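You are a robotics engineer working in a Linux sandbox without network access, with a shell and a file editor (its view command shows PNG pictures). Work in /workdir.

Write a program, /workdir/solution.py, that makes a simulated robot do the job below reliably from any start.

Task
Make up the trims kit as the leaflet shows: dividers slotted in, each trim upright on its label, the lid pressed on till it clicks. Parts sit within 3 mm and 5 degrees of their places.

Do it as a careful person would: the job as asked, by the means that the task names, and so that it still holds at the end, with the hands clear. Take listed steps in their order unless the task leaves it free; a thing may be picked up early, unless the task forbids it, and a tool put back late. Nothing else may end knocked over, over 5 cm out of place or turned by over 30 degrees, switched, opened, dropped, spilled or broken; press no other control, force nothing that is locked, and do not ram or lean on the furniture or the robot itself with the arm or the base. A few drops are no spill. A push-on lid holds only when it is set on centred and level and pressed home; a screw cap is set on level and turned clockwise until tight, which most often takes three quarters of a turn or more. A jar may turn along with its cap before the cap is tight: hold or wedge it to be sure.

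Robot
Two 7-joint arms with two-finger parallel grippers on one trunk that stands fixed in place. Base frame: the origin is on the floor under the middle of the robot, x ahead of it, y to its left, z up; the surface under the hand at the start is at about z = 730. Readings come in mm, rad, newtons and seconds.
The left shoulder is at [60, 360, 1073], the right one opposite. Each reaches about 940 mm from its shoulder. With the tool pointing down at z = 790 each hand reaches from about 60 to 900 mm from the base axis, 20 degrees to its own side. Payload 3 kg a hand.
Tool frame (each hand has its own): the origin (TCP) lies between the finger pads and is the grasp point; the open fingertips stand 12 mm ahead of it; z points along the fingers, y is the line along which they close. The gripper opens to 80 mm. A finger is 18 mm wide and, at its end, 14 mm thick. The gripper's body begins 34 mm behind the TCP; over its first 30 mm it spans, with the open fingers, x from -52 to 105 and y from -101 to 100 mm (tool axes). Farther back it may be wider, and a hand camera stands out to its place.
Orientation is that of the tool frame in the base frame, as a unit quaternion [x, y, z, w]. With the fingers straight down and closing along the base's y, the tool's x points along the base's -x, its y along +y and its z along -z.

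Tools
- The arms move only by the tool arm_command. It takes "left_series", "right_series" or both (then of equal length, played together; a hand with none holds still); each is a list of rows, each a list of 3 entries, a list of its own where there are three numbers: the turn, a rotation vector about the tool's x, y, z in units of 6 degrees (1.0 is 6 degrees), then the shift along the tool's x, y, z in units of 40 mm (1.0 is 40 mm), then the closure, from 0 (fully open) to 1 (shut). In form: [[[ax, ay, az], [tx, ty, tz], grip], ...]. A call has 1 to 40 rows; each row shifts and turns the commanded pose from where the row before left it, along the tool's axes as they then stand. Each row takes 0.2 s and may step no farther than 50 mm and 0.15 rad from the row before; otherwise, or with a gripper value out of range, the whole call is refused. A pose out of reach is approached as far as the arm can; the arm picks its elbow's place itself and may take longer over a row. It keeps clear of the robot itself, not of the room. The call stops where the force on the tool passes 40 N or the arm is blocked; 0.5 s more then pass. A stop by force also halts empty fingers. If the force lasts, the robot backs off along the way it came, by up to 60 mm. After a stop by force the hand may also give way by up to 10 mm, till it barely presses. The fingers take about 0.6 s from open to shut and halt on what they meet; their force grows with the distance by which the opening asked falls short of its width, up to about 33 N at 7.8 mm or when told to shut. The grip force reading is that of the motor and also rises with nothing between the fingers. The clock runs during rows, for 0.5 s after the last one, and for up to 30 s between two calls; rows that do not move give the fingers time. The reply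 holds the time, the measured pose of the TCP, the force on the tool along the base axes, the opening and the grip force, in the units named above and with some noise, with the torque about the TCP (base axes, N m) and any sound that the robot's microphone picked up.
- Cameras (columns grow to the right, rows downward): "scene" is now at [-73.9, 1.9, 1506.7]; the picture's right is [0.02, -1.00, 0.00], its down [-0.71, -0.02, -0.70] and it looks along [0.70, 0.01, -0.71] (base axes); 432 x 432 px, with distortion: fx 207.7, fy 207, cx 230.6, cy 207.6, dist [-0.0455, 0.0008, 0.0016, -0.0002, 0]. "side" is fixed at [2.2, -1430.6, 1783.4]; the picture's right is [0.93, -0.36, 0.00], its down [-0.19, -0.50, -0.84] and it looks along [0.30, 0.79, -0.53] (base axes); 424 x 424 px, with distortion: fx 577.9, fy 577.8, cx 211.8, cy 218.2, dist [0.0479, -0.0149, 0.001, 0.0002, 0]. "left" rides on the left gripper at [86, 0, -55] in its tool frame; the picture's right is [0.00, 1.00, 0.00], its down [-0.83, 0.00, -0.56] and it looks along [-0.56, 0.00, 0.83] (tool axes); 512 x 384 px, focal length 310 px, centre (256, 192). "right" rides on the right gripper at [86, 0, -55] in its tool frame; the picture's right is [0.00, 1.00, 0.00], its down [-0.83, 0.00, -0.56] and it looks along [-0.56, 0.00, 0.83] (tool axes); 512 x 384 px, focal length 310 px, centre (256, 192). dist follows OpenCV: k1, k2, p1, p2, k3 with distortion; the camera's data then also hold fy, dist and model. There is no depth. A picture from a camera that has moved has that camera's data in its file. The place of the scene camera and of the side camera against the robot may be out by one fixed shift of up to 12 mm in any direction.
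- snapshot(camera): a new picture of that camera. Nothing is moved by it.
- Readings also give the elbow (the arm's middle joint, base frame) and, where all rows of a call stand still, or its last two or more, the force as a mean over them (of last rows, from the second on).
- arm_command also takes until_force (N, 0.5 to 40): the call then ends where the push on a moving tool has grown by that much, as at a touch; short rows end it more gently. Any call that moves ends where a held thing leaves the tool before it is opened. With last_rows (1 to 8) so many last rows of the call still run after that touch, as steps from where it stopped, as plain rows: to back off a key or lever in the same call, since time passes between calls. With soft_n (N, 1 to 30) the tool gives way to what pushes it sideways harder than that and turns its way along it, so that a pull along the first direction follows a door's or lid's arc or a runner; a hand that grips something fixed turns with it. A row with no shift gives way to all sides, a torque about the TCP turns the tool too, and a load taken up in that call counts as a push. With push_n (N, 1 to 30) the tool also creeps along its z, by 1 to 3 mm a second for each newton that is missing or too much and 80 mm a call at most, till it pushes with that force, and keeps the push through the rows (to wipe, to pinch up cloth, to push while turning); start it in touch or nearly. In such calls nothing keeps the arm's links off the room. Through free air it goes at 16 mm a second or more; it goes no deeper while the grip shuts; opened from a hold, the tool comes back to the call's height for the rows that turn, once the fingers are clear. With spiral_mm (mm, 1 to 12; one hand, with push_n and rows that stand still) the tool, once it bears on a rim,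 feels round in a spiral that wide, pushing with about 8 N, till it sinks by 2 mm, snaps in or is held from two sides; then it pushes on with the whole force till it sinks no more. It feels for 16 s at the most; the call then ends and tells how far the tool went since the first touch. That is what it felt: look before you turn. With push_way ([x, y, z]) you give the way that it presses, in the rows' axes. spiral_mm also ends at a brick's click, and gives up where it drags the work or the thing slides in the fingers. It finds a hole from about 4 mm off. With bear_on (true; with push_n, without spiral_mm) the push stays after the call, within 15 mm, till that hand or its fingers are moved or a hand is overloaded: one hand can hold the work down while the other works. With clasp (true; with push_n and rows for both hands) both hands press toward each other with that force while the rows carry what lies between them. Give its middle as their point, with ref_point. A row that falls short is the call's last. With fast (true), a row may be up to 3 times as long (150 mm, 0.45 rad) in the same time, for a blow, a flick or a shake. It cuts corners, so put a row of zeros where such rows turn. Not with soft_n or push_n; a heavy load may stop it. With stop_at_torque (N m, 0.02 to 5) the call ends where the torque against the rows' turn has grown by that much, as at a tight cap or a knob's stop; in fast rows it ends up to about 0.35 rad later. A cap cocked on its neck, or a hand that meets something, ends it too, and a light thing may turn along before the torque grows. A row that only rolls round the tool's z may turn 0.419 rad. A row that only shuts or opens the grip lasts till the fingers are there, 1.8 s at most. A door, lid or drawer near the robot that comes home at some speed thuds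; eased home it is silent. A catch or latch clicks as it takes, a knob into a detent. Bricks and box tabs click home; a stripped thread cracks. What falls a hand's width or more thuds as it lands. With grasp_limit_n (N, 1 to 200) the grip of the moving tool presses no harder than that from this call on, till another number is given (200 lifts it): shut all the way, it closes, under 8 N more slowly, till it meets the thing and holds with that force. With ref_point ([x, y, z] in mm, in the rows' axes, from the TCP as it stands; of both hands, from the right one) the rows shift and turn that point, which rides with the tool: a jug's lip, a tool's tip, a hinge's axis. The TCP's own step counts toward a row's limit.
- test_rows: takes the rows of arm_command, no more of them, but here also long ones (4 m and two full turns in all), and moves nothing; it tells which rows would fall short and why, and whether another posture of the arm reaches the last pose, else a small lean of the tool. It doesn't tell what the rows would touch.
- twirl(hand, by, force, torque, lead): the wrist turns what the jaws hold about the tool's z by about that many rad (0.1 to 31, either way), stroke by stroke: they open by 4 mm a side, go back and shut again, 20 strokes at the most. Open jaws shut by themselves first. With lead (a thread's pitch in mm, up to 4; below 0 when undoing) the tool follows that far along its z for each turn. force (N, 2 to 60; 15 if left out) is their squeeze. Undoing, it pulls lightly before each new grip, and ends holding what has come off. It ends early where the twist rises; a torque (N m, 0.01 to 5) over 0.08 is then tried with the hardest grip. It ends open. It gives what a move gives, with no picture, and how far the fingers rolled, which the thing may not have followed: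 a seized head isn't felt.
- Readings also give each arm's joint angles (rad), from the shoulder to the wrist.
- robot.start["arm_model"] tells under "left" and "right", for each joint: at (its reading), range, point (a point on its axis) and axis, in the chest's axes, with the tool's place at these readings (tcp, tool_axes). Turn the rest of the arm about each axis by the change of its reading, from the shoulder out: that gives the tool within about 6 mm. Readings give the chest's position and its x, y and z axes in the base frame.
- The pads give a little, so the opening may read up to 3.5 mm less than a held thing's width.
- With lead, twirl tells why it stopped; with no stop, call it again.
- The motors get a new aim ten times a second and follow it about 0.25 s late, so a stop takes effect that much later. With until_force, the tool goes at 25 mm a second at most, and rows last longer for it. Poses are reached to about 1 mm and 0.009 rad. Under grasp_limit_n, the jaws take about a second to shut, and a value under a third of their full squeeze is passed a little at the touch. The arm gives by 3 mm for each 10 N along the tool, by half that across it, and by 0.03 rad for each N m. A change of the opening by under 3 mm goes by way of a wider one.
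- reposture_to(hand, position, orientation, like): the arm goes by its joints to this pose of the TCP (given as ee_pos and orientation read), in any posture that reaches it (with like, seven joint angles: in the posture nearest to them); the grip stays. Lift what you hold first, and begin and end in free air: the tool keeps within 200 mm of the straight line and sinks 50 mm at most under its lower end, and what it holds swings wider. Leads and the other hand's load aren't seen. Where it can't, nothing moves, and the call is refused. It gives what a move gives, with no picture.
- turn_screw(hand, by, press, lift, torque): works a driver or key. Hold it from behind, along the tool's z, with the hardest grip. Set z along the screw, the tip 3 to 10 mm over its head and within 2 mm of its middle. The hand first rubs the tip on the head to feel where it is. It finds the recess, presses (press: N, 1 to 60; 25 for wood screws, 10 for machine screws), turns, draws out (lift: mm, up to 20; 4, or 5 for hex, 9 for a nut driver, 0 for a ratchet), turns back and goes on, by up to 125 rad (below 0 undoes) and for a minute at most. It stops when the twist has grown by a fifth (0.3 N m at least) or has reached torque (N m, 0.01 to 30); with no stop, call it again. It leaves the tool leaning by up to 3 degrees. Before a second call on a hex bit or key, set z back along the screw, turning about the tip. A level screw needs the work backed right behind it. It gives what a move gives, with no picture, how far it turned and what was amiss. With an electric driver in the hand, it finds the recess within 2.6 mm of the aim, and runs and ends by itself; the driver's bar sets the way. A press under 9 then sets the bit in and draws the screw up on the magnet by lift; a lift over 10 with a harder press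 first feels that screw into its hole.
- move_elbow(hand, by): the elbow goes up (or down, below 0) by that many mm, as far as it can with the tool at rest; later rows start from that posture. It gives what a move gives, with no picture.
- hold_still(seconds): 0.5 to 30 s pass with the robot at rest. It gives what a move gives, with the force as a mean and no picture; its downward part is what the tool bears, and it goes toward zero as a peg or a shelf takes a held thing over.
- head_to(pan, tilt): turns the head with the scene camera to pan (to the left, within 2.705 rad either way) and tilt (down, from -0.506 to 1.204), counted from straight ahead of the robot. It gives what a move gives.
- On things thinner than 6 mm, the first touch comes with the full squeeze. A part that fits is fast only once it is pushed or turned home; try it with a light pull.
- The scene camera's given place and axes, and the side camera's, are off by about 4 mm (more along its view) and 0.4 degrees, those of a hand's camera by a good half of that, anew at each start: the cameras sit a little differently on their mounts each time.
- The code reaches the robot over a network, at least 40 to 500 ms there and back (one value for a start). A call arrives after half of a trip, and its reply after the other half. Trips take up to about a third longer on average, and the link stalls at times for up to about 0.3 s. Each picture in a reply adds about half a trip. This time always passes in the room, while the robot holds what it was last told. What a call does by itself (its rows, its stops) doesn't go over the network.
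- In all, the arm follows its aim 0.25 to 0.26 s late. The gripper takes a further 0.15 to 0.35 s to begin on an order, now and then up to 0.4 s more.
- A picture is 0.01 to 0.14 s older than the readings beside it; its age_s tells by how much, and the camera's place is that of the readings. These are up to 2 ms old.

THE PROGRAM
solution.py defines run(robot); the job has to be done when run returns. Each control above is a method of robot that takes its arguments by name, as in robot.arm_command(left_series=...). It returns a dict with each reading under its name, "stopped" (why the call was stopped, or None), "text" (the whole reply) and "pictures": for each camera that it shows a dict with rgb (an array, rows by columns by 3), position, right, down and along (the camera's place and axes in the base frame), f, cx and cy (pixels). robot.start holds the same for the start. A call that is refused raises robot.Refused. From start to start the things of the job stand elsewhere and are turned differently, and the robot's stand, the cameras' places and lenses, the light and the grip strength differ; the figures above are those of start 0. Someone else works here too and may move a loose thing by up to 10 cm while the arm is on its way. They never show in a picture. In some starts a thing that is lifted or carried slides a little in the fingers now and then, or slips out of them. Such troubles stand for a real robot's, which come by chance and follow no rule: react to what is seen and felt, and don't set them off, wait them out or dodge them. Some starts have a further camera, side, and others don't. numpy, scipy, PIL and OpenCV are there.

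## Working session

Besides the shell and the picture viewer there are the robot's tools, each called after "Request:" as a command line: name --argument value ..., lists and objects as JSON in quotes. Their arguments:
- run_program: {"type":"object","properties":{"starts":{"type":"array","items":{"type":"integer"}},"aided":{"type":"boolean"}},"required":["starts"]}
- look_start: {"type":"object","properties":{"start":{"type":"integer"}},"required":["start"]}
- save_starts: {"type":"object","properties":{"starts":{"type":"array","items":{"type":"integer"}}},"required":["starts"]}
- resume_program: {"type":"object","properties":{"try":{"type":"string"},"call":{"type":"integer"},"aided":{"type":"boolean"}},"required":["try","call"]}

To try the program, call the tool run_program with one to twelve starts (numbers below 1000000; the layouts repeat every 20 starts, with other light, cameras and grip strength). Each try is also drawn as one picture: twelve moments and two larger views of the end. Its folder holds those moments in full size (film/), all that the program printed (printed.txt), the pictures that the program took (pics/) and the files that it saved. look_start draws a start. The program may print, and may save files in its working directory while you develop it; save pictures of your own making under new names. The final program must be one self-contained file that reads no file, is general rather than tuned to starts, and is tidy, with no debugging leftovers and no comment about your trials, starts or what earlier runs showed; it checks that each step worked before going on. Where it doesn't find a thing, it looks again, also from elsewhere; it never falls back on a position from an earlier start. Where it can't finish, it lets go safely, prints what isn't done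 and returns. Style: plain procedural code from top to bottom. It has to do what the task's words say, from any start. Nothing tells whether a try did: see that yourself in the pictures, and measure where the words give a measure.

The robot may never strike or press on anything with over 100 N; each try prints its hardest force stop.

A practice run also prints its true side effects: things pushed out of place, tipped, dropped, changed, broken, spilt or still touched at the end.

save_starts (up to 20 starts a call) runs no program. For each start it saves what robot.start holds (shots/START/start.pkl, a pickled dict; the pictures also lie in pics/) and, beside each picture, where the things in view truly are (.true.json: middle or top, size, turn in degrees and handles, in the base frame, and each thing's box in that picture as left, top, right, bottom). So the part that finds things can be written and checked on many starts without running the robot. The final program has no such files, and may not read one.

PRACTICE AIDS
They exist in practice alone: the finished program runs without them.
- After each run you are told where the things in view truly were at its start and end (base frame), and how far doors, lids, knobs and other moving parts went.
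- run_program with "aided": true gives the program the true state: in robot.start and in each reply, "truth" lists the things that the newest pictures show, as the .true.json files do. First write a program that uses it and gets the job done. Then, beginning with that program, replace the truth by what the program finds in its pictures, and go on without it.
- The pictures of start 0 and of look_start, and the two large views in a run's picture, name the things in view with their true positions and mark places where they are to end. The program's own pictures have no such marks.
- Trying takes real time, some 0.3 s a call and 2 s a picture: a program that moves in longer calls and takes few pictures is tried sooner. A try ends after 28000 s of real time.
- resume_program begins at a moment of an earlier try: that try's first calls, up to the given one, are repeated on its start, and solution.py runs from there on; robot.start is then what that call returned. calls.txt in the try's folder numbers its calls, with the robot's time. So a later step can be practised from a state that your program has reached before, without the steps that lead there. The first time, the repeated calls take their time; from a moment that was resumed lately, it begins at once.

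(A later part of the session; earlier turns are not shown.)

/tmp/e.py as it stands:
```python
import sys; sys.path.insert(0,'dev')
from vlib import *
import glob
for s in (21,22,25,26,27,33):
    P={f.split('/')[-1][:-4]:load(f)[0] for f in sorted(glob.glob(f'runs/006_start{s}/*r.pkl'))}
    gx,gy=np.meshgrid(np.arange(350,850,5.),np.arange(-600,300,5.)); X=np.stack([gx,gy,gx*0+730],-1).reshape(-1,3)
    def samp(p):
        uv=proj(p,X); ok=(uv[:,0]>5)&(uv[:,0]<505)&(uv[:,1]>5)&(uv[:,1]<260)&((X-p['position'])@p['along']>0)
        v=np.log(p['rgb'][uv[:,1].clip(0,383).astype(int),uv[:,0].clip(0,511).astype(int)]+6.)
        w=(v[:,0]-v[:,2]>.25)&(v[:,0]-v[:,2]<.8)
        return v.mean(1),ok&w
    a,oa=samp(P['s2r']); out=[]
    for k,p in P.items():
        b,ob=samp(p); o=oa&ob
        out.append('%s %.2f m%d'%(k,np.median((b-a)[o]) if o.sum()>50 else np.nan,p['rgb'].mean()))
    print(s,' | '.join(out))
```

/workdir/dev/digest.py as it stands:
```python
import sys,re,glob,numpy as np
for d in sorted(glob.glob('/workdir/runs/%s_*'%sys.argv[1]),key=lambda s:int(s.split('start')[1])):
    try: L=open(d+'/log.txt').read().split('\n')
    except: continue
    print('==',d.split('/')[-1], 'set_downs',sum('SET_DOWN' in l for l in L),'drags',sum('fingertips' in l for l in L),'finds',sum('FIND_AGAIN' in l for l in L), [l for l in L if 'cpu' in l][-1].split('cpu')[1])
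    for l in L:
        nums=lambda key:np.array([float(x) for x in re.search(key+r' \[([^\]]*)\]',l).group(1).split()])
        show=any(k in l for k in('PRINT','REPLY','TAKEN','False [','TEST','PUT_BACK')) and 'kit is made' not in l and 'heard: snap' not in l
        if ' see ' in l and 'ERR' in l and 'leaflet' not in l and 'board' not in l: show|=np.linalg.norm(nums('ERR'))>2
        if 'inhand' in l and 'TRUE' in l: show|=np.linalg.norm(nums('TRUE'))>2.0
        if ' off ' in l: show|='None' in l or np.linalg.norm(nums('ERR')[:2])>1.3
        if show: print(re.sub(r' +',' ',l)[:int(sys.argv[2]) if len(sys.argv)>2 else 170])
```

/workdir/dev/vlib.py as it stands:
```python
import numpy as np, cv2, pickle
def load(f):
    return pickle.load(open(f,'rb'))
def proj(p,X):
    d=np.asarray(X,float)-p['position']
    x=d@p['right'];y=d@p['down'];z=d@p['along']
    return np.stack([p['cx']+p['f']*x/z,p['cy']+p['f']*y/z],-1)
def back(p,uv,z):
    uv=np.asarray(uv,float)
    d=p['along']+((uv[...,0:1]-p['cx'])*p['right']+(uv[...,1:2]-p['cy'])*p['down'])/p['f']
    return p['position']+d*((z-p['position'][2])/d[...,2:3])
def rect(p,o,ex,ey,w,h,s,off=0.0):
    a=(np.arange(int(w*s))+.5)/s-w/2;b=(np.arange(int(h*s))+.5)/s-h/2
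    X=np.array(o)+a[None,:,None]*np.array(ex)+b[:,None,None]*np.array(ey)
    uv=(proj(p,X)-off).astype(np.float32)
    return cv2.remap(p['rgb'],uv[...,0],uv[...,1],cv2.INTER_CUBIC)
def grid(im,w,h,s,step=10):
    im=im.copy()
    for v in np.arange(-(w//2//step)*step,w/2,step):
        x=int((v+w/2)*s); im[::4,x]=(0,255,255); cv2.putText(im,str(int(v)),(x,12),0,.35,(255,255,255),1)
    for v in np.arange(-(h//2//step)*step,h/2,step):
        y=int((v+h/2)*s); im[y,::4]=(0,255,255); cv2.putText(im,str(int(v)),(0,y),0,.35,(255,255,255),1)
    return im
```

Request:
run_program --starts '[16,17,18,19,30,32,53,34]' --aided true

```text
start 16: the program ran to its end; ended at 657 s after 402 calls; force stops 0; side effects: none; picture: runs/022_start16/film.png
truly, at the start (base frame, mm): trims case middle [486.0, -6.0, 756.0], turned 160.0 degrees; long divider middle [558.0, -305.0, 758.0], turned -90.0 degrees; short divider middle [591.0, -245.0, 758.0], turned -90.0 degrees; short divider middle [621.0, -365.0, 758.0], turned -90.0 degrees; short divider middle [651.0, -245.0, 758.0], turned -90.0 degrees; small white spool middle [428.0, 496.0, 749.0], turned -86.0 degrees; small red spool middle [663.0, 236.0, 757.0], turned 111.0 degrees; small blue spool middle [466.0, 303.0, 749.0], turned -22.0 degrees; needle tube middle [804.0, 379.0, 757.0], turned -123.0 degrees; elastic roll middle [444.0, 203.0, 745.0], turned -68.0 degrees; size label roll middle [835.0, 275.0, 751.0], turned -107.0 degrees; orange button pot middle [724.0, 210.0, 756.0], turned 179.0 degrees; press stud tin middle [744.0, -65.0, 744.0], turned 58.0 degrees; trims case lid middle [751.0, -305.0, 752.0], turned -90.0 degrees; small pink spool middle [578.0, 359.0, 757.0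], turned -90.0 degrees; trims kit parts board middle [683.0, 325.0, 734.0], turned -90.0 degrees
truly, at the end (base frame, mm): trims case middle [473.0, -8.0, 756.0], turned 160.0 degrees; long divider middle [472.0, -8.0, 756.0], turned -20.0 degrees; short divider middle [530.0, -29.0, 756.0], turned -110.0 degrees; short divider middle [473.0, -8.0, 756.0], turned -110.0 degrees; short divider middle [416.0, 13.0, 756.0], turned -111.0 degrees; small white spool middle [548.0, -70.0, 755.0], turned -117.0 degrees; small red spool middle [490.0, -49.0, 755.0], turned 112.0 degrees; small blue spool middle [433.0, -28.0, 755.0], turned -21.0 degrees; needle tube middle [376.0, -7.0, 755.0], turned -154.0 degrees; elastic roll middle [570.0, -8.0, 751.0], turned -68.0 degrees; size label roll middle [513.0, 15.0, 751.0], turned -109.0 degrees; orange button pot middle [457.0, 34.0, 754.0], turned 164.0 degrees; press stud tin middle [398.0, 56.0, 750.0], turned 118.0 degrees; trims case lid middle [473.0, -8.0, 789.0], turned -20.0 degrees; small pink spool middle [578.0, 359.0, 757.0], turned -90.0 degrees; purple button pot middle [653.0, 427.0, 756.0], turned -90.0 degrees
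the long divider met the rim; trying again
the fingers did not close on the white spool; trying again
The kit is made up and the lid has clicked on.

start 17: the program ran to its end; ended at 712 s after 424 calls; force stops 0; side effects: none; picture: runs/022_start17/film.png
truly, at the start (base frame, mm): trims case middle [636.0, -81.0, 756.0], turned -91.0 degrees; long divider middle [558.0, -405.0, 758.0], turned -90.0 degrees; short divider middle [591.0, -345.0, 758.0], turned -90.0 degrees; short divider middle [621.0, -465.0, 758.0], turned -90.0 degrees; short divider middle [651.0, -345.0, 758.0], turned -90.0 degrees; small white spool middle [501.0, 57.0, 749.0], turned -127.0 degrees; small red spool middle [464.0, 283.0, 749.0], turned -121.0 degrees; small blue spool middle [767.0, 314.0, 757.0], turned -157.0 degrees; needle tube middle [792.0, -10.0, 749.0], turned -26.0 degrees; elastic roll middle [477.0, 172.0, 745.0], turned -72.0 degrees; size label roll middle [431.0, 110.0, 745.0], turned -69.0 degrees; orange button pot middle [754.0, 116.0, 756.0], turned 112.0 degrees; press stud tin middle [793.0, 207.0, 752.0], turned 163.0 degrees; trims case lid middle [800.0, -472.0, 750.0], turned 79.0 degrees; small pink spool middle [570.0, 289.0, 757.0], turned -93.0 degrees; trims kit parts board middle [673.0, 250.0, 734.0], turned -93.0 degrees
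truly, at the end (base frame, mm): trims case middle [619.0, -88.0, 756.0], turned -92.0 degrees; long divider middle [620.0, -88.0, 756.0], turned -92.0 degrees; short divider middle [620.0, -88.0, 756.0], turned -2.0 degrees; short divider middle [622.0, -27.0, 756.0], turned -2.0 degrees; short divider middle [618.0, -150.0, 756.0], turned 178.0 degrees; small white spool middle [656.0, 5.0, 755.0], turned -104.0 degrees; small red spool middle [655.0, -57.0, 755.0], turned -114.0 degrees; small blue spool middle [653.0, -122.0, 755.0], turned -154.0 degrees; needle tube middle [652.0, -186.0, 755.0], turned -81.0 degrees; elastic roll middle [588.0, 8.0, 751.0], turned -64.0 degrees; size label roll middle [587.0, -55.0, 751.0], turned -32.0 degrees; orange button pot middle [584.0, -121.0, 754.0], turned 56.0 degrees; press stud tin middle [584.0, -182.0, 750.0], turned 87.0 degrees; trims case lid middle [619.0, -88.0, 789.0], turned 88.0 degrees; small pink spool middle [570.0, 289.0, 757.0], turned -93.0 degrees; purple button pot middle [648.0, 353.0, 756.0], turned -93.0 degrees
the short divider met the rim; trying again
the blue spool slipped out of the fingers; trying again
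the press stud tin slipped out of the fingers; trying again
The kit is made up and the lid has clicked on.

start 18: the program ran to its end; ended at 847 s after 413 calls; force stops 0; side effects: none; picture: runs/022_start18/film.png
truly, at the start (base frame, mm): trims case middle [691.0, 41.0, 756.0], turned -90.0 degrees; long divider middle [608.0, -255.0, 758.0], turned -90.0 degrees; short divider middle [641.0, -195.0, 758.0], turned -90.0 degrees; short divider middle [671.0, -315.0, 758.0], turned -90.0 degrees; short divider middle [701.0, -195.0, 758.0], turned -90.0 degrees; small white spool middle [843.0, 399.0, 757.0], turned -129.0 degrees; small red spool middle [600.0, 352.0, 757.0], turned -6.0 degrees; small blue spool middle [518.0, 298.0, 749.0], turned 33.0 degrees; needle tube middle [616.0, 202.0, 749.0], turned -126.0 degrees; elastic roll middle [687.0, 248.0, 753.0], turned 113.0 degrees; size label roll middle [816.0, 82.0, 745.0], turned -145.0 degrees; orange button pot middle [805.0, 462.0, 756.0], turned 72.0 degrees; press stud tin middle [575.0, -13.0, 744.0], turned -54.0 degrees; trims case lid middle [856.0, -304.0, 752.0], turned -171.0 degrees; small pink spool middle [628.0, 409.0, 757.0], turned -90.0 degrees; trims kit parts board middle [733.0, -255.0, 740.0], turned -90.0 degrees
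truly, at the end (base frame, mm): trims case middle [666.0, 20.0, 756.0], turned -91.0 degrees; long divider middle [667.0, 20.0, 756.0], turned -91.0 degrees; short divider middle [667.0, 20.0, 756.0], turned -1.0 degrees; short divider middle [665.0, -41.0, 756.0], turned -1.0 degrees; short divider middle [668.0, 81.0, 756.0], turned -1.0 degrees; small white spool middle [702.0, 110.0, 755.0], turned -136.0 degrees; small red spool middle [701.0, 50.0, 755.0], turned 2.0 degrees; small blue spool middle [700.0, -12.0, 755.0], turned 26.0 degrees; needle tube middle [697.0, -73.0, 755.0], turned -117.0 degrees; elastic roll middle [635.0, 113.0, 751.0], turned 120.0 degrees; size label roll middle [633.0, 50.0, 751.0], turned -92.0 degrees; orange button pot middle [631.0, -10.0, 754.0], turned 65.0 degrees; press stud tin middle [630.0, -72.0, 750.0], turned -107.0 degrees; trims case lid middle [666.0, 20.0, 789.0], turned -91.0 degrees; blue jersey middle [492.0, -740.0, 752.0]; small pink spool middle [628.0, 409.0, 757.0], turned -90.0 degrees
The kit is made up and the lid has clicked on.

start 19: the program ran to its end; ended at 867 s after 494 calls; force stops 0; side effects: none; picture: runs/022_start19/film.png
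truly, at the start (base frame, mm): trims case middle [751.0, -152.0, 756.0], turned -117.0 degrees; long divider middle [608.0, -455.0, 758.0], turned -90.0 degrees; short divider middle [641.0, -395.0, 758.0], turned -90.0 degrees; short divider middle [671.0, -515.0, 758.0], turned -90.0 degrees; short divider middle [701.0, -395.0, 758.0], turned -90.0 degrees; small white spool middle [797.0, 283.0, 757.0], turned 87.0 degrees; small red spool middle [809.0, -2.0, 744.0], turned 10.0 degrees; small blue spool middle [848.0, 156.0, 757.0], turned 35.0 degrees; needle tube middle [524.0, 108.0, 749.0], turned -113.0 degrees; elastic roll middle [847.0, 277.0, 753.0], turned 113.0 degrees; size label roll middle [485.0, 167.0, 745.0], turned -132.0 degrees; orange button pot middle [670.0, 123.0, 756.0], turned 137.0 degrees; press stud tin middle [505.0, 48.0, 744.0], turned 143.0 degrees; trims case lid middle [801.0, -455.0, 752.0], turned -90.0 degrees; small pink spool middle [628.0, 209.0, 757.0], turned -90.0 degrees; purple button pot middle [703.0, 277.0, 756.0], turned -90.0 degrees
truly, at the end (base frame, mm): trims case middle [636.0, -167.0, 756.0], turned -115.0 degrees; long divider middle [635.0, -167.0, 756.0], turned -115.0 degrees; short divider middle [609.0, -223.0, 756.0], turned -25.0 degrees; short divider middle [661.0, -111.0, 756.0], turned -25.0 degrees; short divider middle [635.0, -167.0, 756.0], turned -25.0 degrees; small white spool middle [706.0, -96.0, 755.0], turned 41.0 degrees; small red spool middle [681.0, -152.0, 755.0], turned 39.0 degrees; small blue spool middle [654.0, -211.0, 755.0], turned 1.0 degrees; needle tube middle [626.0, -267.0, 755.0], turned -176.0 degrees; elastic roll middle [643.0, -67.0, 751.0], turned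 97.0 degrees; size label roll middle [619.0, -124.0, 751.0], turned -131.0 degrees; orange button pot middle [590.0, -183.0, 754.0], turned 137.0 degrees; press stud tin middle [565.0, -238.0, 750.0], turned 143.0 degrees; trims case lid middle [636.0, -167.0, 789.0], turned -115.0 degrees; trims kit parts board middle [733.0, -455.0, 740.0], turned -90.0 degrees; purple button pot middle [703.0, 277.0, 756.0], turned -90.0 degrees
no hand can get at the red spool; trying again
The kit is made up and the lid has clicked on.

start 30: the program ran to its end; ended at 605 s after 344 calls; force stops 0; side effects: none; picture: runs/022_start30/film.png
truly, at the start (base frame, mm): trims case middle [531.0, 1.0, 756.0], turned -19.0 degrees; long divider middle [558.0, -305.0, 758.0], turned -90.0 degrees; short divider middle [591.0, -245.0, 758.0], turned -90.0 degrees; short divider middle [621.0, -365.0, 758.0], turned -90.0 degrees; short divider middle [651.0, -245.0, 758.0], turned -90.0 degrees; small white spool middle [580.0, 512.0, 749.0], turned -173.0 degrees; small red spool middle [779.0, 395.0, 757.0], turned -101.0 degrees; small blue spool middle [785.0, 327.0, 757.0], turned -16.0 degrees; needle tube middle [471.0, 402.0, 749.0], turned 39.0 degrees; elastic roll middle [749.0, 267.0, 753.0], turned 113.0 degrees; size label roll middle [715.0, -87.0, 745.0], turned 164.0 degrees; orange button pot middle [417.0, 234.0, 748.0], turned 89.0 degrees; press stud tin middle [592.0, 239.0, 752.0], turned -122.0 degrees; trims case lid middle [794.0, -430.0, 749.0], turned -107.0 degrees; small pink spool middle [578.0, 359.0, 757.0], turned -90.0 degrees; trims kit parts board middle [683.0, -305.0, 740.0], turned -90.0 degrees
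truly, at the end (base frame, mm): trims case middle [526.0, -2.0, 756.0], turned -20.0 degrees; long divider middle [526.0, -2.0, 756.0], turned -20.0 degrees; short divider middle [469.0, 18.0, 756.0], turned -110.0 degrees; short divider middle [526.0, -2.0, 756.0], turned -110.0 degrees; short divider middle [583.0, -22.0, 756.0], turned -110.0 degrees; small white spool middle [451.0, 60.0, 755.0], turned 159.0 degrees; small red spool middle [508.0, 40.0, 755.0], turned -115.0 degrees; small blue spool middle [567.0, 19.0, 755.0], turned -15.0 degrees; needle tube middle [624.0, 0.0, 755.0], turned 10.0 degrees; elastic roll middle [428.0, -3.0, 751.0], turned 100.0 degrees; size label roll middle [485.0, -24.0, 751.0], turned -135.0 degrees; orange button pot middle [543.0, -44.0, 754.0], turned 90.0 degrees; press stud tin middle [600.0, -64.0, 750.0], turned -121.0 degrees; trims case lid middle [526.0, -2.0, 789.0], turned -20.0 degrees; small pink spool middle [578.0, 359.0, 757.0], turned -90.0 degrees; purple button pot middle [653.0, 427.0, 756.0], turned -90.0 degrees
The kit is made up and the lid has clicked on.

start 32: the program ran to its end; ended at 225 s after 126 calls; force stops 0; side effects: none; picture: runs/022_start32/film.png
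truly, at the start (base frame, mm): trims case middle [714.0, -157.0, 756.0], turned 79.0 degrees; long divider middle [608.0, -455.0, 758.0], turned -90.0 degrees; short divider middle [641.0, -395.0, 758.0], turned -90.0 degrees; short divider middle [671.0, -515.0, 758.0], turned -90.0 degrees; short divider middle [701.0, -395.0, 758.0], turned -90.0 degrees; small white spool middle [468.0, 194.0, 749.0], turned 76.0 degrees; small red spool middle [519.0, 82.0, 749.0], turned -18.0 degrees; small blue spool middle [705.0, 122.0, 757.0], turned -46.0 degrees; needle tube middle [594.0, -45.0, 749.0], turned -177.0 degrees; elastic roll middle [840.0, -4.0, 745.0], turned -83.0 degrees; size label roll middle [459.0, 53.0, 745.0], turned -141.0 degrees; orange button pot middle [570.0, 356.0, 748.0], turned 4.0 degrees; press stud tin middle [863.0, 208.0, 752.0], turned 128.0 degrees; trims case lid middle [801.0, -455.0, 752.0], turned -90.0 degrees; small pink spool middle [628.0, 209.0, 757.0], turned -90.0 degrees; purple button pot middle [703.0, 277.0, 756.0], turned -90.0 degrees
truly, at the end (base frame, mm): trims case middle [697.0, -163.0, 756.0], turned 72.0 degrees; long divider middle [698.0, -162.0, 756.0], turned -108.0 degrees; short divider middle [641.0, -395.0, 758.0], turned -90.0 degrees; short divider middle [668.0, -522.0, 765.0], turned -89.0 degrees; short divider middle [701.0, -395.0, 758.0], turned -90.0 degrees; small white spool middle [468.0, 194.0, 749.0], turned 76.0 degrees; small red spool middle [519.0, 82.0, 749.0], turned -18.0 degrees; small blue spool middle [705.0, 122.0, 757.0], turned -46.0 degrees; needle tube middle [594.0, -45.0, 749.0], turned -177.0 degrees; elastic roll middle [840.0, -4.0, 745.0], turned -83.0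 degrees; size label roll middle [459.0, 53.0, 745.0], turned -141.0 degrees; orange button pot middle [570.0, 356.0, 748.0], turned 4.0 degrees; press stud tin middle [863.0, 208.0, 752.0], turned 128.0 degrees; trims case lid middle [801.0, -455.0, 752.0], turned -90.0 degrees; trims kit parts board middle [733.0, -455.0, 740.0], turned -90.0 degrees; purple button pot middle [703.0, 277.0, 756.0], turned -90.0 degrees
the short divider met the rim; trying again
the short divider met the rim; trying again
the short divider met the rim; trying again
the short divider met the rim; trying again
the short divider met the rim; trying again
the short divider met the rim; trying again
Stopping: the short divider slipped out of the fingers
The hand could not be taken clear: stopped in row 1 (right hand): the held thing left the tool; the commanded pose is now the measured one
Not done: the short divider is not in place; the short divider is not in place; the short divider is not in place; the needle tube is not in place; the blue spool is not in place; the red spool is not in place; the white spool is not in place; the press stud tin is not in place; the orange button pot is not in place; the size label roll is not in place; the elastic roll is not in place; the lid is not in place

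start 53: the program ran to its end; ended at 726 s after 399 calls; force stops 1, the hardest at 40 N; side effects: none; picture: runs/022_start53/film.png
truly, at the start (base frame, mm): trims case middle [658.0, 11.0, 756.0], turned -38.0 degrees; long divider middle [558.0, -305.0, 758.0], turned -90.0 degrees; short divider middle [591.0, -245.0, 758.0], turned -90.0 degrees; short divider middle [621.0, -365.0, 758.0], turned -90.0 degrees; short divider middle [651.0, -245.0, 758.0], turned -90.0 degrees; small white spool middle [724.0, 148.0, 744.0], turned -14.0 degrees; small red spool middle [643.0, 565.0, 749.0], turned -135.0 degrees; small blue spool middle [365.0, 233.0, 749.0], turned 165.0 degrees; needle tube middle [696.0, 309.0, 757.0], turned -73.0 degrees; elastic roll middle [739.0, 426.0, 753.0], turned -167.0 degrees; size label roll middle [472.0, 132.0, 745.0], turned -20.0 degrees; orange button pot middle [483.0, 192.0, 748.0], turned -82.0 degrees; press stud tin middle [451.0, 289.0, 744.0], turned -167.0 degrees; trims case lid middle [814.0, -371.0, 750.0], turned -159.0 degrees; small pink spool middle [578.0, 359.0, 757.0], turned -90.0 degrees; purple button pot middle [653.0, 427.0, 756.0], turned -90.0 degrees
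truly, at the end (base frame, mm): trims case middle [647.0, 15.0, 756.0], turned -37.0 degrees; long divider middle [648.0, 14.0, 756.0], turned -37.0 degrees; short divider middle [599.0, 52.0, 756.0], turned -127.0 degrees; short divider middle [696.0, -23.0, 756.0], turned -127.0 degrees; short divider middle [648.0, 14.0, 756.0], turned -127.0 degrees; small white spool middle [594.0, 98.0, 755.0], turned -89.0 degrees; small red spool middle [644.0, 61.0, 755.0], turned 176.0 degrees; small blue spool middle [693.0, 22.0, 755.0], turned 163.0 degrees; needle tube middle [743.0, -16.0, 755.0], turned -105.0 degrees; elastic roll middle [552.0, 44.0, 751.0], turned 135.0 degrees; size label roll middle [602.0, 7.0, 751.0], turned -21.0 degrees; orange button pot middle [655.0, -34.0, 754.0], turned -85.0 degrees; press stud tin middle [702.0, -69.0, 750.0], turned 177.0 degrees; trims case lid middle [647.0, 15.0, 789.0], turned -37.0 degrees; small pink spool middle [578.0, 359.0, 757.0], turned -90.0 degrees; purple button pot middle [653.0, 427.0, 756.0], turned -90.0 degrees
the elastic roll slipped out of the fingers; trying again
The kit is made up and the lid has clicked on.

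start 34: the program ran to its end; ended at 737 s after 390 calls; force stops 0; side effects: none; picture: runs/022_start34/film.png
truly, at the start (base frame, mm): trims case middle [724.0, 82.0, 756.0], turned 37.0 degrees; long divider middle [612.0, -295.0, 758.0], turned -91.0 degrees; short divider middle [646.0, -235.0, 758.0], turned -91.0 degrees; short divider middle [675.0, -356.0, 758.0], turned -91.0 degrees; short divider middle [706.0, -236.0, 758.0], turned -91.0 degrees; small white spool middle [877.0, 304.0, 757.0], turned 137.0 degrees; small red spool middle [521.0, 204.0, 749.0], turned -125.0 degrees; small blue spool middle [807.0, 362.0, 757.0], turned -56.0 degrees; needle tube middle [590.0, 572.0, 749.0], turned -3.0 degrees; elastic roll middle [453.0, 258.0, 745.0], turned -11.0 degrees; size label roll middle [497.0, 33.0, 745.0], turned -41.0 degrees; orange button pot middle [398.0, 298.0, 748.0], turned 91.0 degrees; press stud tin middle [716.0, 312.0, 752.0], turned -14.0 degrees; trims case lid middle [805.0, -297.0, 752.0], turned -91.0 degrees; small pink spool middle [628.0, 409.0, 757.0], turned -90.0 degrees; purple button pot middle [703.0, 477.0, 756.0], turned -90.0 degrees
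truly, at the end (base frame, mm): trims case middle [615.0, -21.0, 756.0], turned 39.0 degrees; long divider middle [614.0, -20.0, 756.0], turned -141.0 degrees; short divider middle [567.0, -59.0, 756.0], turned -51.0 degrees; short divider middle [615.0, -21.0, 756.0], turned -51.0 degrees; short divider middle [662.0, 18.0, 756.0], turned -51.0 degrees; small white spool middle [522.0, -51.0, 755.0], turned 94.0 degrees; small red spool middle [571.0, -12.0, 755.0], turned -150.0 degrees; small blue spool middle [618.0, 26.0, 755.0], turned -112.0 degrees; needle tube middle [665.0, 63.0, 755.0], turned -89.0 degrees; elastic roll middle [564.0, -105.0, 751.0], turned -54.0 degrees; size label roll middle [612.0, -65.0, 751.0], turned -67.0 degrees; orange button pot middle [660.0, -29.0, 754.0], turned 49.0 degrees; press stud tin middle [708.0, 10.0, 750.0], turned -56.0 degrees; trims case lid middle [615.0, -21.0, 789.0], turned -141.0 degrees; small pink spool middle [628.0, 409.0, 757.0], turned -90.0 degrees; blue jersey middle [491.0, -740.0, 752.0]
the long divider met the rim; trying again
The kit is made up and the lid has clicked on.
```

```bash
cd /workdir; ls runs/022_start32 | grep -v "^v[0-9]"; python3 dev/digest.py 022 150 | head -120
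```

```text
calls.txt
film
film.png
log.txt
pics
printed.txt
solution.py
== 022_start16 set_downs 1 drags 0 finds 0  116 wall 983
 117 PRINT the long divider met the rim; trying again
 118 inhand 21 TRUE [-3.4 -0. 0.8] tilt 0
 354 off red spool [36] [-0.2 0.1 0. ] ERR [ 1.3 -0.1 0. ] tilt 0 yaw 112.0
 374 PRINT the fingers did not close on the white spool; trying again
 376 see white spool [38] True [523.5 494.3 745.5] tilt 35 yaw 169.5 ['e0.63 t0.35 s0.26', 'e0.23 t0.62 s0.28 x'] ERR [-2.5 0.3 -3.5] tilt 0 yaw -87.0
 611 off press stud tin [59] None ERR [0.2 0.2 0. ] tilt 0 yaw 118.0
== 022_start17 set_downs 1 drags 2 finds 2  133 wall 1099
 20 see case [1, 2] True [638.2 -82.5 756. ] tilt 0 yaw -90.9 ['e0.56 t0.49 s2.84', 'e0.22 t0.32 s0.29 x'] ERR [ 2.2 -1.5 0. ] tilt 0 yaw -91.0
 185 PRINT the short divider met the rim; trying again
 186 inhand 25 TRUE [-3.8 -0.1 0.1] tilt 1
 329 REPLY ['stopped in row 7 (left hand): the held thing left the tool; the commanded pose is now the measured one']
 331 PRINT the blue spool slipped out of the fingers; trying again
 478 REPLY ['stopped in row 8 (left hand): the held thing left the tool; the commanded pose is now the measured one']
 480 PRINT the press stud tin slipped out of the fingers; trying again
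 655 off elastic roll [61] [19.6 -7.6 0. ] ERR [20. -7.6 0. ] tilt 0 yaw -64.0
 663 see lid [63] True [ 800.1 -474.3 752. ] tilt 0 yaw -100.5 ['e0.59 t0.80 s0.40', 'e0.59 t0.80 s0.40'] ERR [ 0.1 -2.3 2. ] tilt 3 yaw 79.0
 680 inhand 64 TRUE [-2.6 0.1 2.8] tilt 2
 686 REPLY ['the right tool went since the first touch: [-4.9, -4.3, 0.2]']
== 022_start18 set_downs 1 drags 3 finds 0  116 wall 1142
 351 off needle tube [31] [1.1 0.3 0. ] ERR [-0.9 1. 0.5] tilt 0 yaw -117.0
 766 off press stud tin [58] None ERR [0.3 0.5 0. ] tilt 0 yaw -107.0
== 022_start19 set_downs 4 drags 2 finds 2  138 wall 1296
 22 see case [1, 2] True [ 750.8 -149.7 756. ] tilt 0 yaw -116.7 ['e0.56 t0.52 s3.12', 'e0.15 t0.33 s2.77 x'] ERR [-0.2 2.3 0. ] tilt 0 yaw -117.0
 398 PRINT no hand can get at the red spool; trying again
 817 see lid [75] True [ 800.8 -457.3 754.3] tilt 3 yaw -89.9 ['e0.71 t0.81 s0.39', 'e0.70 t0.81 s0.39'] ERR [-0.2 -2.3 2.3] tilt 0 yaw -90.0
 835 inhand 76 TRUE [-2.2 -0.6 2.8] tilt 3
 841 REPLY ['the right tool went since the first touch: [3.5, -1.3, -2.8]']
== 022_start30 set_downs 0 drags 0 finds 0  108 wall 904
 562 off press stud tin [51] [-0.4 1.6 0. ] ERR [1.7 0.9 0. ] tilt 0 yaw -121.0
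== 022_start32 set_downs 0 drags 2 finds 0  62 wall 473
 20 see case [1, 2] True [ 717.2 -159. 756. ] tilt 0 yaw 79.5 ['e0.53 t0.53 s2.81', 'e0.29 t0.22 s0.30 x'] ERR [ 3.2 -2. 0. ] tilt 0 yaw 79.0
 107 inhand 20 TRUE [-0.1 0.6 2.5] tilt 0
 175 PRINT the short divider met the rim; trying again
 176 inhand 24 TRUE [-5.1 0.4 0.2] tilt 0
 186 PRINT the short divider met the rim; trying again
 187 inhand 25 TRUE [-8.8 0. 0.6] tilt 0
 193 PRINT the short divider met the rim; trying again
 194 inhand 26 TRUE [-4.3 -0.4 -0.4] tilt 0
 204 PRINT the short divider met the rim; trying again
 204 inhand 27 TRUE [-8.2 -0.7 3.5] tilt 1
 210 PRINT the short divider met the rim; trying again
 212 inhand 28 TRUE [-4.2 0.2 3.5] tilt 2
 221 PRINT the short divider met the rim; trying again
 221 PUT_BACK cpu 62 wall 473
 224 PRINT Stopping: the short divider slipped out of the fingers
 224 REPLY ['stopped in row 1 (right hand): the held thing left the tool; the commanded pose is now the measured one']
 225 PRINT The hand could not be taken clear: stopped in row 1 (right hand): the held thing left the tool; the commanded pose is now the measured one
 225 PRINT Not done: the short divider is not in place; the short divider is not in place; the short divider is not in place; the needle tube is not i
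== 022_start34 set_downs 1 drags 0 finds 0  118 wall 1085
 146 see case [22] True [632.3 -14.5 756. ] tilt 0 yaw 38.2 ['e0.65 t0.38 s0.40', 'e0.61 t0.25 s0.44'] ERR [8.3 7.5 0. ] tilt 0 yaw 38.0
 149 see case [23] True [631.1 -16.2 756. ] tilt 0 yaw 38.3 ['e0.55 t0.58 s0.46'] ERR [7.1 5.8 0. ] tilt 0 yaw 38.0
 160 PRINT the long divider met the rim; trying again
 161 inhand 24 TRUE [ 3.7 -0.4 0.3] tilt 0
 691 off needle tube [58] None ERR [-0.2 0.4 0.5] tilt 0 yaw -89.0
== 022_start53 set_downs 1 drags 0 finds 1  131 wall 1102
 25 see case [1, 2] True [655.2 10.7 756. ] tilt 0 yaw -37.9 ['e0.56 t0.54 s3.29', 'e0.18 t0.20 s3.15 x'] ERR [-2.8 -0.3 0. ] tilt 0 yaw -38.0
 606 REPLY ['stopped in row 17 (left hand): the held thing left the tool; the commanded pose is now the measured one']
 610 PRINT the elastic roll slipped out of the fingers; trying again
 654 off press stud tin [59] None ERR [-0. -0.1 0. ] tilt 0 yaw 176.0
 671 see lid [61] True [ 812.3 -372.5 752.5] tilt 2 yaw -159.1 ['e0.55 t0.73 s0.39', 'e0.55 t0.73 s0.39'] ERR [-1.7 -1.5 2.5] tilt 3 yaw -159.0
 690 inhand 62 TRUE [-2.6 0.3 3. ] tilt 2
 696 REPLY ['the right tool went since the first touch: [-4.3, 5.5, -2.3]']
```

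```bash
cd /workdir; awk '/SLOT_DIV/{f=1} f' runs/022_start32/log.txt | sed 's/  */ /g' | cut -c1-190 | head -90
```

```text
 59 SLOT_DIVIDER long divider cpu 58 wall 268
 59 plan 4 ('right', array([ 608.3, -454.9, 773. ]), 'lean 0 gap 17 cost 1', False)
 94 see long divider [19] True [ 608.1 -454.8 758. ] tilt 0 yaw 89.9 ['e0.95 t0.62 s0.52'] ERR [0.1 0.2 0. ] tilt 0 yaw -90.0
 94 plan 4 ('right', array([ 608.1, -454.8, 773. ]), 'lean 0 gap 17 cost 1', False)
 103 held long divider 2.3 [ 0.4 0. 15.5] pitch -0.0
 107 inhand 20 TRUE [-0.1 0.6 2.5] tilt 0
 107 see case [20] True [ 714.6 -157.3 756. ] tilt 0 yaw 79.5 ['e0.93 t0.62 s0.47'] ERR [ 0.6 -0.3 0. ] tilt 0 yaw 79.0
 115 stop right [714.6, -159.3, 774.1] [0.0, -0.2, 0.1] gap 2.3
 117 let go [ 714.6 -159.3 774.1] gap 2.3 -> 12.0
 121 see case [21] True [ 714.1 -160.6 756. ] tilt 0 yaw 79.5 ['e0.88 t0.64 s0.49', 'e0.88 t0.64 s0.49'] ERR [ 0.1 -0.6 0. ] tilt 0 yaw 80.0
 132 stop right [728.2, -83.3, 788.3] [-0.6, 0.6, 1.4] gap 0.0
 134 fingertips [728.3 -83.3 776. ] 775.8
 142 stop right [699.8, -237.7, 788.4] [0.1, 0.4, 0.1] gap 0.0
 145 fingertips [ 699.8 -237.9 776. ] 775.9
 147 SLOT_DIVIDER short divider cpu 60 wall 361
 147 plan 4 ('right', array([ 670.9, -528.2, 773. ]), 'lean 0 gap 17 cost 1', False)
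 152 see short divider [22] True [ 671.1 -514.6 758. ] tilt 0 yaw -90.0 ['e0.83 t0.69 s0.56'] ERR [0.1 0.4 0. ] tilt 0 yaw -90.0
 152 plan 4 ('right', array([ 671.1, -528.1, 773. ]), 'lean 0 gap 17 cost 1', False)
 161 held short divider 2.2 [-13.9 -0. 15.3] pitch -0.0
 165 inhand 23 TRUE [-0.9 0.1 0.3] tilt 0
 165 see case [23] True [ 713.9 -160.1 756. ] tilt 0 yaw 79.6 ['e0.75 t0.41 s0.53'] ERR [-0.1 -0.1 0. ] tilt 0 yaw 80.0
 171 stop right [712.8, -221.1, 811.5] [-0.6, -0.5, 2.3] gap 2.2
 175 PRINT the short divider met the rim; trying again
 175 SLOT_DIVIDER short divider cpu 60 wall 399
 176 inhand 24 TRUE [-5.1 0.4 0.2] tilt 0
 176 see case [24] True [ 712. -160.9 756. ] tilt 0 yaw 78.7 ['e0.74 t0.41 s0.53'] ERR [0. 0.1 0. ] tilt 0 yaw 79.0
 182 stop right [705.7, -222.3, 812.0] [-0.3, 0.3, 0.6] gap 2.2
 186 PRINT the short divider met the rim; trying again
 186 SLOT_DIVIDER short divider cpu 60 wall 416
 187 inhand 25 TRUE [-8.8 0. 0.6] tilt 0
 187 see case [25] True [ 706.9 -161.6 756. ] tilt 0 yaw 76.6 ['e0.72 t0.37 s0.53', 'e0.72 t0.37 s0.53'] ERR [-0.1 0.4 0. ] tilt 0 yaw 76.0
 188 stop right [698.2, -222.1, 827.4] [-1.1, 1.3, 0.2] gap 2.2
 193 PRINT the short divider met the rim; trying again
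 193 SLOT_DIVIDER short divider cpu 61 wall 426
 194 inhand 26 TRUE [-4.3 -0.4 -0.4] tilt 0
 194 see case [26] True [ 707. -161.5 756. ] tilt 0 yaw 76.4 ['e0.76 t0.43 s0.53'] ERR [0. 0.5 0. ] tilt 0 yaw 76.0
 200 stop right [698.7, -221.5, 813.4] [-1.2, 0.4, 1.5] gap 2.2
 204 PRINT the short divider met the rim; trying again
 204 SLOT_DIVIDER short divider cpu 61 wall 443
 204 inhand 27 TRUE [-8.2 -0.7 3.5] tilt 1
 204 see case [27] True [ 702.3 -162.6 756. ] tilt 0 yaw 74.5 ['e0.70 t0.39 s0.52', 'e0.70 t0.39 s0.52'] ERR [ 0.3 -0.6 0. ] tilt 0 yaw 74.0
 206 stop right [691.3, -222.7, 830.7] [-0.8, -0.2, 0.2] gap 2.2
 210 PRINT the short divider met the rim; trying again
 210 SLOT_DIVIDER short divider cpu 62 wall 455
 212 inhand 28 TRUE [-4.2 0.2 3.5] tilt 2
 212 see case [28] True [ 701.9 -162.2 756. ] tilt 0 yaw 74.5 ['e0.70 t0.42 s0.52'] ERR [-0.1 -0.2 0. ] tilt 0 yaw 74.0
 217 stop right [691.8, -222.8, 813.5] [0.1, 0.3, 0.8] gap 2.2
 221 PRINT the short divider met the rim; trying again
 221 PUT_BACK cpu 62 wall 473
 224 PRINT Stopping: the short divider slipped out of the fingers
 224 REPLY ['stopped in row 1 (right hand): the held thing left the tool; the commanded pose is now the measured one']
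 224 stop right [669.0, -527.8, 817.7] [-1.1, 0.0, 0.2] gap 0.0
 225 PRINT The hand could not be taken clear: stopped in row 1 (right hand): the held thing left the tool; the commanded pose is now the measured one
 225 PRINT Not done: the short divider is not in place; the short divider is not in place; the short divider is not in place; the needle tube is not in place; the blue spool is not in place;
```

```bash
cd /workdir; for s in 16 17 34; do echo == $s; grep -B4 -A8 "met the rim" runs/022_start$s/log.txt | sed 's/  */ /g' | cut -c1-150; done; echo; for s in 18 19 30 53; do echo == $s; awk '/SLOT_DIV/{f=1} /PLACE_TRIM/{f=0} f' runs/022_start$s/log.txt | grep "stop\|FEEL\|REPLY\|see case\|let go\|fingertips"| sed 's/  */ /g' | cut -c1-110; done
```

```text
== 16
 104 held long divider 2.5 [ 0.4 0. 14.6] pitch -0.4
 108 inhand 20 TRUE [-0.1 0.3 -0. ] tilt 0
 108 see case [20] True [486.8 -6.4 756. ] tilt 0 yaw 159.9 ['e0.89 t0.62 s0.46'] ERR [ 0.8 -0.4 0. ] tilt 0 yaw 160.0
 114 stop right [481.3, -3.9, 815.8] [-0.2, 0.8, 0.9] gap 2.5
 117 PRINT the long divider met the rim; trying again
 117 SLOT_DIVIDER long divider cpu 58 wall 322
 118 inhand 21 TRUE [-3.4 -0. 0.8] tilt 0
 118 see case [21] True [483.5 -5.2 756. ] tilt 0 yaw 159.7 ['e0.85 t0.62 s0.46', 'e0.85 t0.62 s0.46'] ERR [-0.5 -0.2 0. ] tilt 0 yaw 160.0
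 126 stop right [475.8, -3.1, 770.5] [1.0, 0.4, 2.2] gap 2.5
 129 let go [475.8 -3.1 770.5] gap 2.5 -> 12.0
 133 SLOT_DIVIDER short divider cpu 59 wall 353
 133 plan 4 ('right', array([ 591. , -257.8, 773. ]), 'lean 0 gap 17 cost 1', False)
 138 see short divider [22] True [ 591.2 -245. 758. ] tilt 0 yaw -90.0 ['e0.79 t0.44 s0.51'] ERR [ 0.2 -0. 0. ] tilt 0 yaw -90.0
== 17
 170 held short divider 2.3 [-14. -0. 15.7] pitch 0.1
 175 inhand 24 TRUE [ 0.7 -0.1 0. ] tilt 0
 175 see case [24] True [634.4 -84.8 756. ] tilt 0 yaw -90.2 ['e0.62 t0.46 s0.66'] ERR [-0.6 0.2 0. ] tilt 0 yaw -90.0
 181 stop right [643.9, -83.3, 812.0] [0.2, -0.2, -0.3] gap 2.3
 185 PRINT the short divider met the rim; trying again
 185 SLOT_DIVIDER short divider cpu 65 wall 420
 186 inhand 25 TRUE [-3.8 -0.1 0.1] tilt 1
 186 see case [25] True [631.7 -84.8 756. ] tilt 0 yaw -90.7 ['e0.62 t0.45 s0.65', 'e0.62 t0.45 s0.65'] ERR [-0.3 0.2 0. ] tilt 0 yaw -91.0
 194 stop right [639.3, -85.4, 771.8] [-0.5, 0.2, 0.2] gap 2.3
 197 let go [639.3 -85.4 771.8] gap 2.3 -> 12.0
 201 SLOT_DIVIDER short divider cpu 66 wall 446
 201 plan 4 ('right', array([ 650.7, -358. , 773. ]), 'lean 0 gap 17 cost 1', False)
 206 see short divider [26] True [ 651.4 -344.8 758. ] tilt 0 yaw 90.1 ['e0.84 t0.66 s0.57'] ERR [0.4 0.2 0. ] tilt 0 yaw -90.0
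== 34
 146 see case [22] True [632.3 -14.5 756. ] tilt 0 yaw 38.2 ['e0.65 t0.38 s0.40', 'e0.61 t0.25 s0.44'] ERR [8.3 7.5 0. ] tilt 0 yaw 38.0
 149 inhand 23 TRUE [-0.3 0. -0. ] tilt 0
 149 see case [23] True [631.1 -16.2 756. ] tilt 0 yaw 38.3 ['e0.55 t0.58 s0.46'] ERR [7.1 5.8 0. ] tilt 0 yaw 38.0
 155 stop right [628.0, -18.7, 813.7] [-1.3, -0.6, 1.2] gap 2.5
 160 PRINT the long divider met the rim; trying again
 160 SLOT_DIVIDER long divider cpu 65 wall 382
 161 inhand 24 TRUE [ 3.7 -0.4 0.3] tilt 0
 161 see case [24] True [623.6 -21.7 756. ] tilt 0 yaw 38.3 ['e0.88 t0.51 s0.47', 'e0.88 t0.51 s0.47'] ERR [-0.4 0.3 0. ] tilt 0 yaw 38.0
 170 stop right [618.6, -25.5, 771.1] [0.2, 1.1, 0.1] gap 2.5
 174 let go [618.6 -25.5 771.1] gap 2.5 -> 12.0
 178 SLOT_DIVIDER short divider cpu 66 wall 413
 178 plan 4 ('right', array([ 645.6, -248.8, 773. ]), 'lean 0 gap 17 cost 1', False)
 183 see short divider [25] True [ 645.8 -235.8 758. ] tilt 0 yaw -90.4 ['e1.05 t0.47 s0.51'] ERR [-0.2 -0.8 0. ] tilt 0 yaw -91.0

== 18
 113 see case [19] True [691.2 41.4 756. ] tilt 0 yaw -90.3 ['e0.86 t0.58 s0.44'] ERR [0.2 0.4 0. ] tilt 0 yaw
 126 see case [20] True [671. 21.8 756. ] tilt 0 yaw -90.1 ['e0.86 t0.58 s0.44'] ERR [-0. -0.2 0. ] tilt 0 yaw
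 152 see case [22] True [670.6 22.1 756. ] tilt 0 yaw -90.2 ['e0.86 t0.63 s0.48'] ERR [-0.4 0.1 0. ] tilt 0 ya
 162 stop right [670.9, 19.2, 771.4] [0.3, 1.0, 0.1] gap 2.3
 165 let go [670.9 19.2 771.4] gap 2.3 -> 12.0
 193 see case [24] True [670. 20.4 756. ] tilt 0 yaw -90.2 ['e0.64 t0.55 s0.52'] ERR [-1. 0.4 0. ] tilt 0 yaw 
 203 stop right [683.1, 81.3, 771.9] [-1.0, 0.7, 0.6] gap 2.4
 207 let go [683.1 81.3 771.9] gap 2.4 -> 12.0
 235 see case [26] True [668.8 20.7 756. ] tilt 0 yaw -90.2 ['e0.66 t0.42 s0.63'] ERR [-0.2 0.7 0. ] tilt 0 ya
 246 stop right [678.6, 20.2, 771.4] [0.6, -0.7, 0.8] gap 2.5
 249 let go [678.6 20.2 771.4] gap 2.5 -> 12.0
 277 see case [28] True [667.6 20.4 756. ] tilt 0 yaw -90.0 ['e0.70 t0.39 s0.55'] ERR [-0.4 0.4 0. ] tilt 0 ya
 287 stop right [679.1, -41.2, 770.9] [-0.1, -0.6, 1.7] gap 2.5
 290 let go [679.1 -41.2 770.9] gap 2.5 -> 12.0
== 19
 98 see case [19] True [ 751.2 -151.7 756. ] tilt 0 yaw -116.7 ['e0.87 t0.59 s0.55'] ERR [0.2 0.3 0. ] tilt 0 
 110 see case [20] True [ 712.9 -162. 756. ] tilt 0 yaw -116.4 ['e0.99 t0.59 s0.55'] ERR [-0.1 -0. 0. ] tilt 0
 128 see case [22] True [ 712.9 -161.9 756. ] tilt 0 yaw -116.2 ['e0.96 t0.60 s0.47'] ERR [-0.1 0.1 0. ] tilt 
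 137 stop right [712.4, -165.7, 770.7] [1.0, 0.0, -0.2] gap 2.7
 140 let go [ 712.4 -165.7 770.7] gap 2.7 -> 12.0
 164 see case [24] True [ 711.4 -164.7 756. ] tilt 0 yaw -116.3 ['e0.70 t0.55 s0.50', 'e0.70 t0.55 s0.50'] ERR
 173 stop right [749.3, -115.3, 770.3] [-0.5, -0.3, 1.0] gap 2.5
 176 let go [ 749.3 -115.3 770.3] gap 2.5 -> 12.0
 200 see case [26] True [ 710.1 -163.8 756. ] tilt 0 yaw -115.8 ['e0.69 t0.48 s0.64'] ERR [-0.9 0.2 0. ] tilt 
 209 stop right [720.5, -170.2, 770.4] [0.6, 1.3, 0.5] gap 2.8
 212 let go [ 720.5 -170.2 770.4] gap 2.8 -> 12.0
 234 see case [28] True [ 709.1 -163.8 756. ] tilt 0 yaw -115.4 ['e0.66 t0.45 s0.56'] ERR [0.1 0.2 0. ] tilt 0
 242 stop right [693.1, -223.9, 771.5] [0.7, 1.7, -0.4] gap 2.4
 245 let go [ 693.1 -223.9 771.5] gap 2.4 -> 12.0
== 30
 110 see case [20] True [530.4 1.4 756. ] tilt 0 yaw -19.0 ['e0.90 t0.61 s0.48'] ERR [-0.6 0.4 0. ] tilt 0 yaw
 118 stop right [527.3, 2.7, 770.6] [-0.1, -0.8, 0.1] gap 2.6
 121 let go [527.3 2.7 770.6] gap 2.6 -> 12.0
 145 see case [22] True [527.4 2.4 756. ] tilt 0 yaw -19.0 ['e0.69 t0.41 s0.54', 'e0.69 t0.41 s0.54'] ERR [0.4
 153 stop right [465.8, 10.0, 770.6] [0.0, -0.3, 0.5] gap 2.4
 156 let go [465.8 10. 770.6] gap 2.4 -> 12.0
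 180 see case [24] True [526.7 2.2 756. ] tilt 0 yaw -19.0 ['e0.69 t0.42 s0.63'] ERR [-0.3 0.2 0. ] tilt 0 yaw
 188 stop right [521.4, -12.5, 771.1] [0.2, 0.0, -0.1] gap 2.5
 191 let go [521.4 -12.5 771.1] gap 2.5 -> 12.0
 211 see case [26] True [525.7 -0.6 756. ] tilt 0 yaw -18.9 ['e0.67 t0.44 s0.54', 'e0.67 t0.44 s0.54'] ERR [0.
 220 stop right [578.8, -35.6, 771.4] [0.8, 0.0, 0.2] gap 2.1
 223 let go [578.8 -35.6 771.4] gap 2.1 -> 12.0
== 53
 117 see case [20] True [658.3 10.8 756. ] tilt 0 yaw -37.9 ['e0.81 t0.64 s0.46'] ERR [ 0.3 -0.2 0. ] tilt 0 y
 125 stop right [656.5, 12.3, 771.9] [-0.1, 0.1, 0.1] gap 2.7
 128 let go [656.5 12.3 771.9] gap 2.7 -> 12.0
 151 see case [22] True [655.3 12.9 756. ] tilt 0 yaw -38.0 ['e0.65 t0.40 s0.55', 'e0.65 t0.40 s0.55'] ERR [ 0
 160 stop right [599.0, 39.6, 771.1] [-0.8, -0.1, 0.1] gap 2.3
 163 let go [599. 39.6 771.1] gap 2.3 -> 12.0
 186 see case [24] True [654.2 11.8 756. ] tilt 0 yaw -37.5 ['e0.53 t0.48 s0.64'] ERR [0.2 0.8 0. ] tilt 0 yaw
 194 stop right [645.5, 0.5, 770.8] [0.2, -0.3, 0.3] gap 2.3
 197 let go [645.5 0.5 770.8] gap 2.3 -> 12.0
 221 see case [26] True [653.3 9.6 756. ] tilt 0 yaw -37.7 ['e0.59 t0.44 s0.55'] ERR [ 0.3 -0.4 0. ] tilt 0 ya
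 230 stop right [693.2, -38.7, 770.9] [1.0, -1.0, 0.9] gap 2.1
 233 let go [693.2 -38.7 770.9] gap 2.1 -> 12.0
```

```bash
cd /workdir; python3 dev/e.py 022_start32 21 23; cat dev/x2.py dev/x3.py | head -80
```

```text
def run(robot):
    job = _rebuild(robot, '014_start4', 19)
    lid = job.lid
    pick_up(job, lid, lid_grasps)
    hand = job.load.hand
    hover_over_case(job, lambda: poses_to_set(job, 0, 0, RIM + 8, 0))
    def aim(x, y, turn, z=RIM - 6 + 14):
        R0 = tool(job, hand)[1]
        return min(poses_to_set(job, x, y, z, turn), key=lambda pose: degrees_between(pose[1], R0))
    for x, y, turn in ((3, 0, 0), (0, 3, 0), (0, 0, 1.2), (-4, 2, 0.6), (2.5, -2.5, -0.8)):
        p, R = aim(0, 0, 0)
        glide(job, hand, p + 18 * Z, R)
        recognise(job, job.case, [look(job, hand)])
        p, R = aim(x, y, turn)
        steer(job, hand, p + 9 * Z, R, until_force=6)
        shift(job, hand, -14 * Z, 2.0, until_force=6)
        _log('TRY', x, y, turn, 'proud', round(tool(job, hand)[0][2] - p[2], 1))
        _state(job, hand, 'lid', 'case')
        job.reply = job.robot.arm_command(**{hand + '_series': [[[0, 0, 0], [0, 0, 0], 1.0]] * 2}, push_n=9, spiral_mm=6)
        _log('after spiral proud', round(tool(job, hand)[0][2] - p[2], 1), 'moved', (tool(job, hand)[0] - p) @ job.case.R)
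        _state(job, hand, 'lid', 'case')
        if 'snap' in job.reply['text']: break
        shift(job, hand, 15 * Z, 3.0)
def run(robot):
    job = _rebuild(robot, '014_start10', 20)
    for d, wrong in zip(job.dividers, (-9, 7, -7, 9)):
        if not job.load: pick_up(job, d, divider_grasps)
        job.load.p = job.load.p + wrong * X
        _log('SABOTAGE', wrong)
        persist(job, slot_divider, d)
        _state(job, 'right', d.name, 'case')
        if job.faults: return print(job.faults)
```

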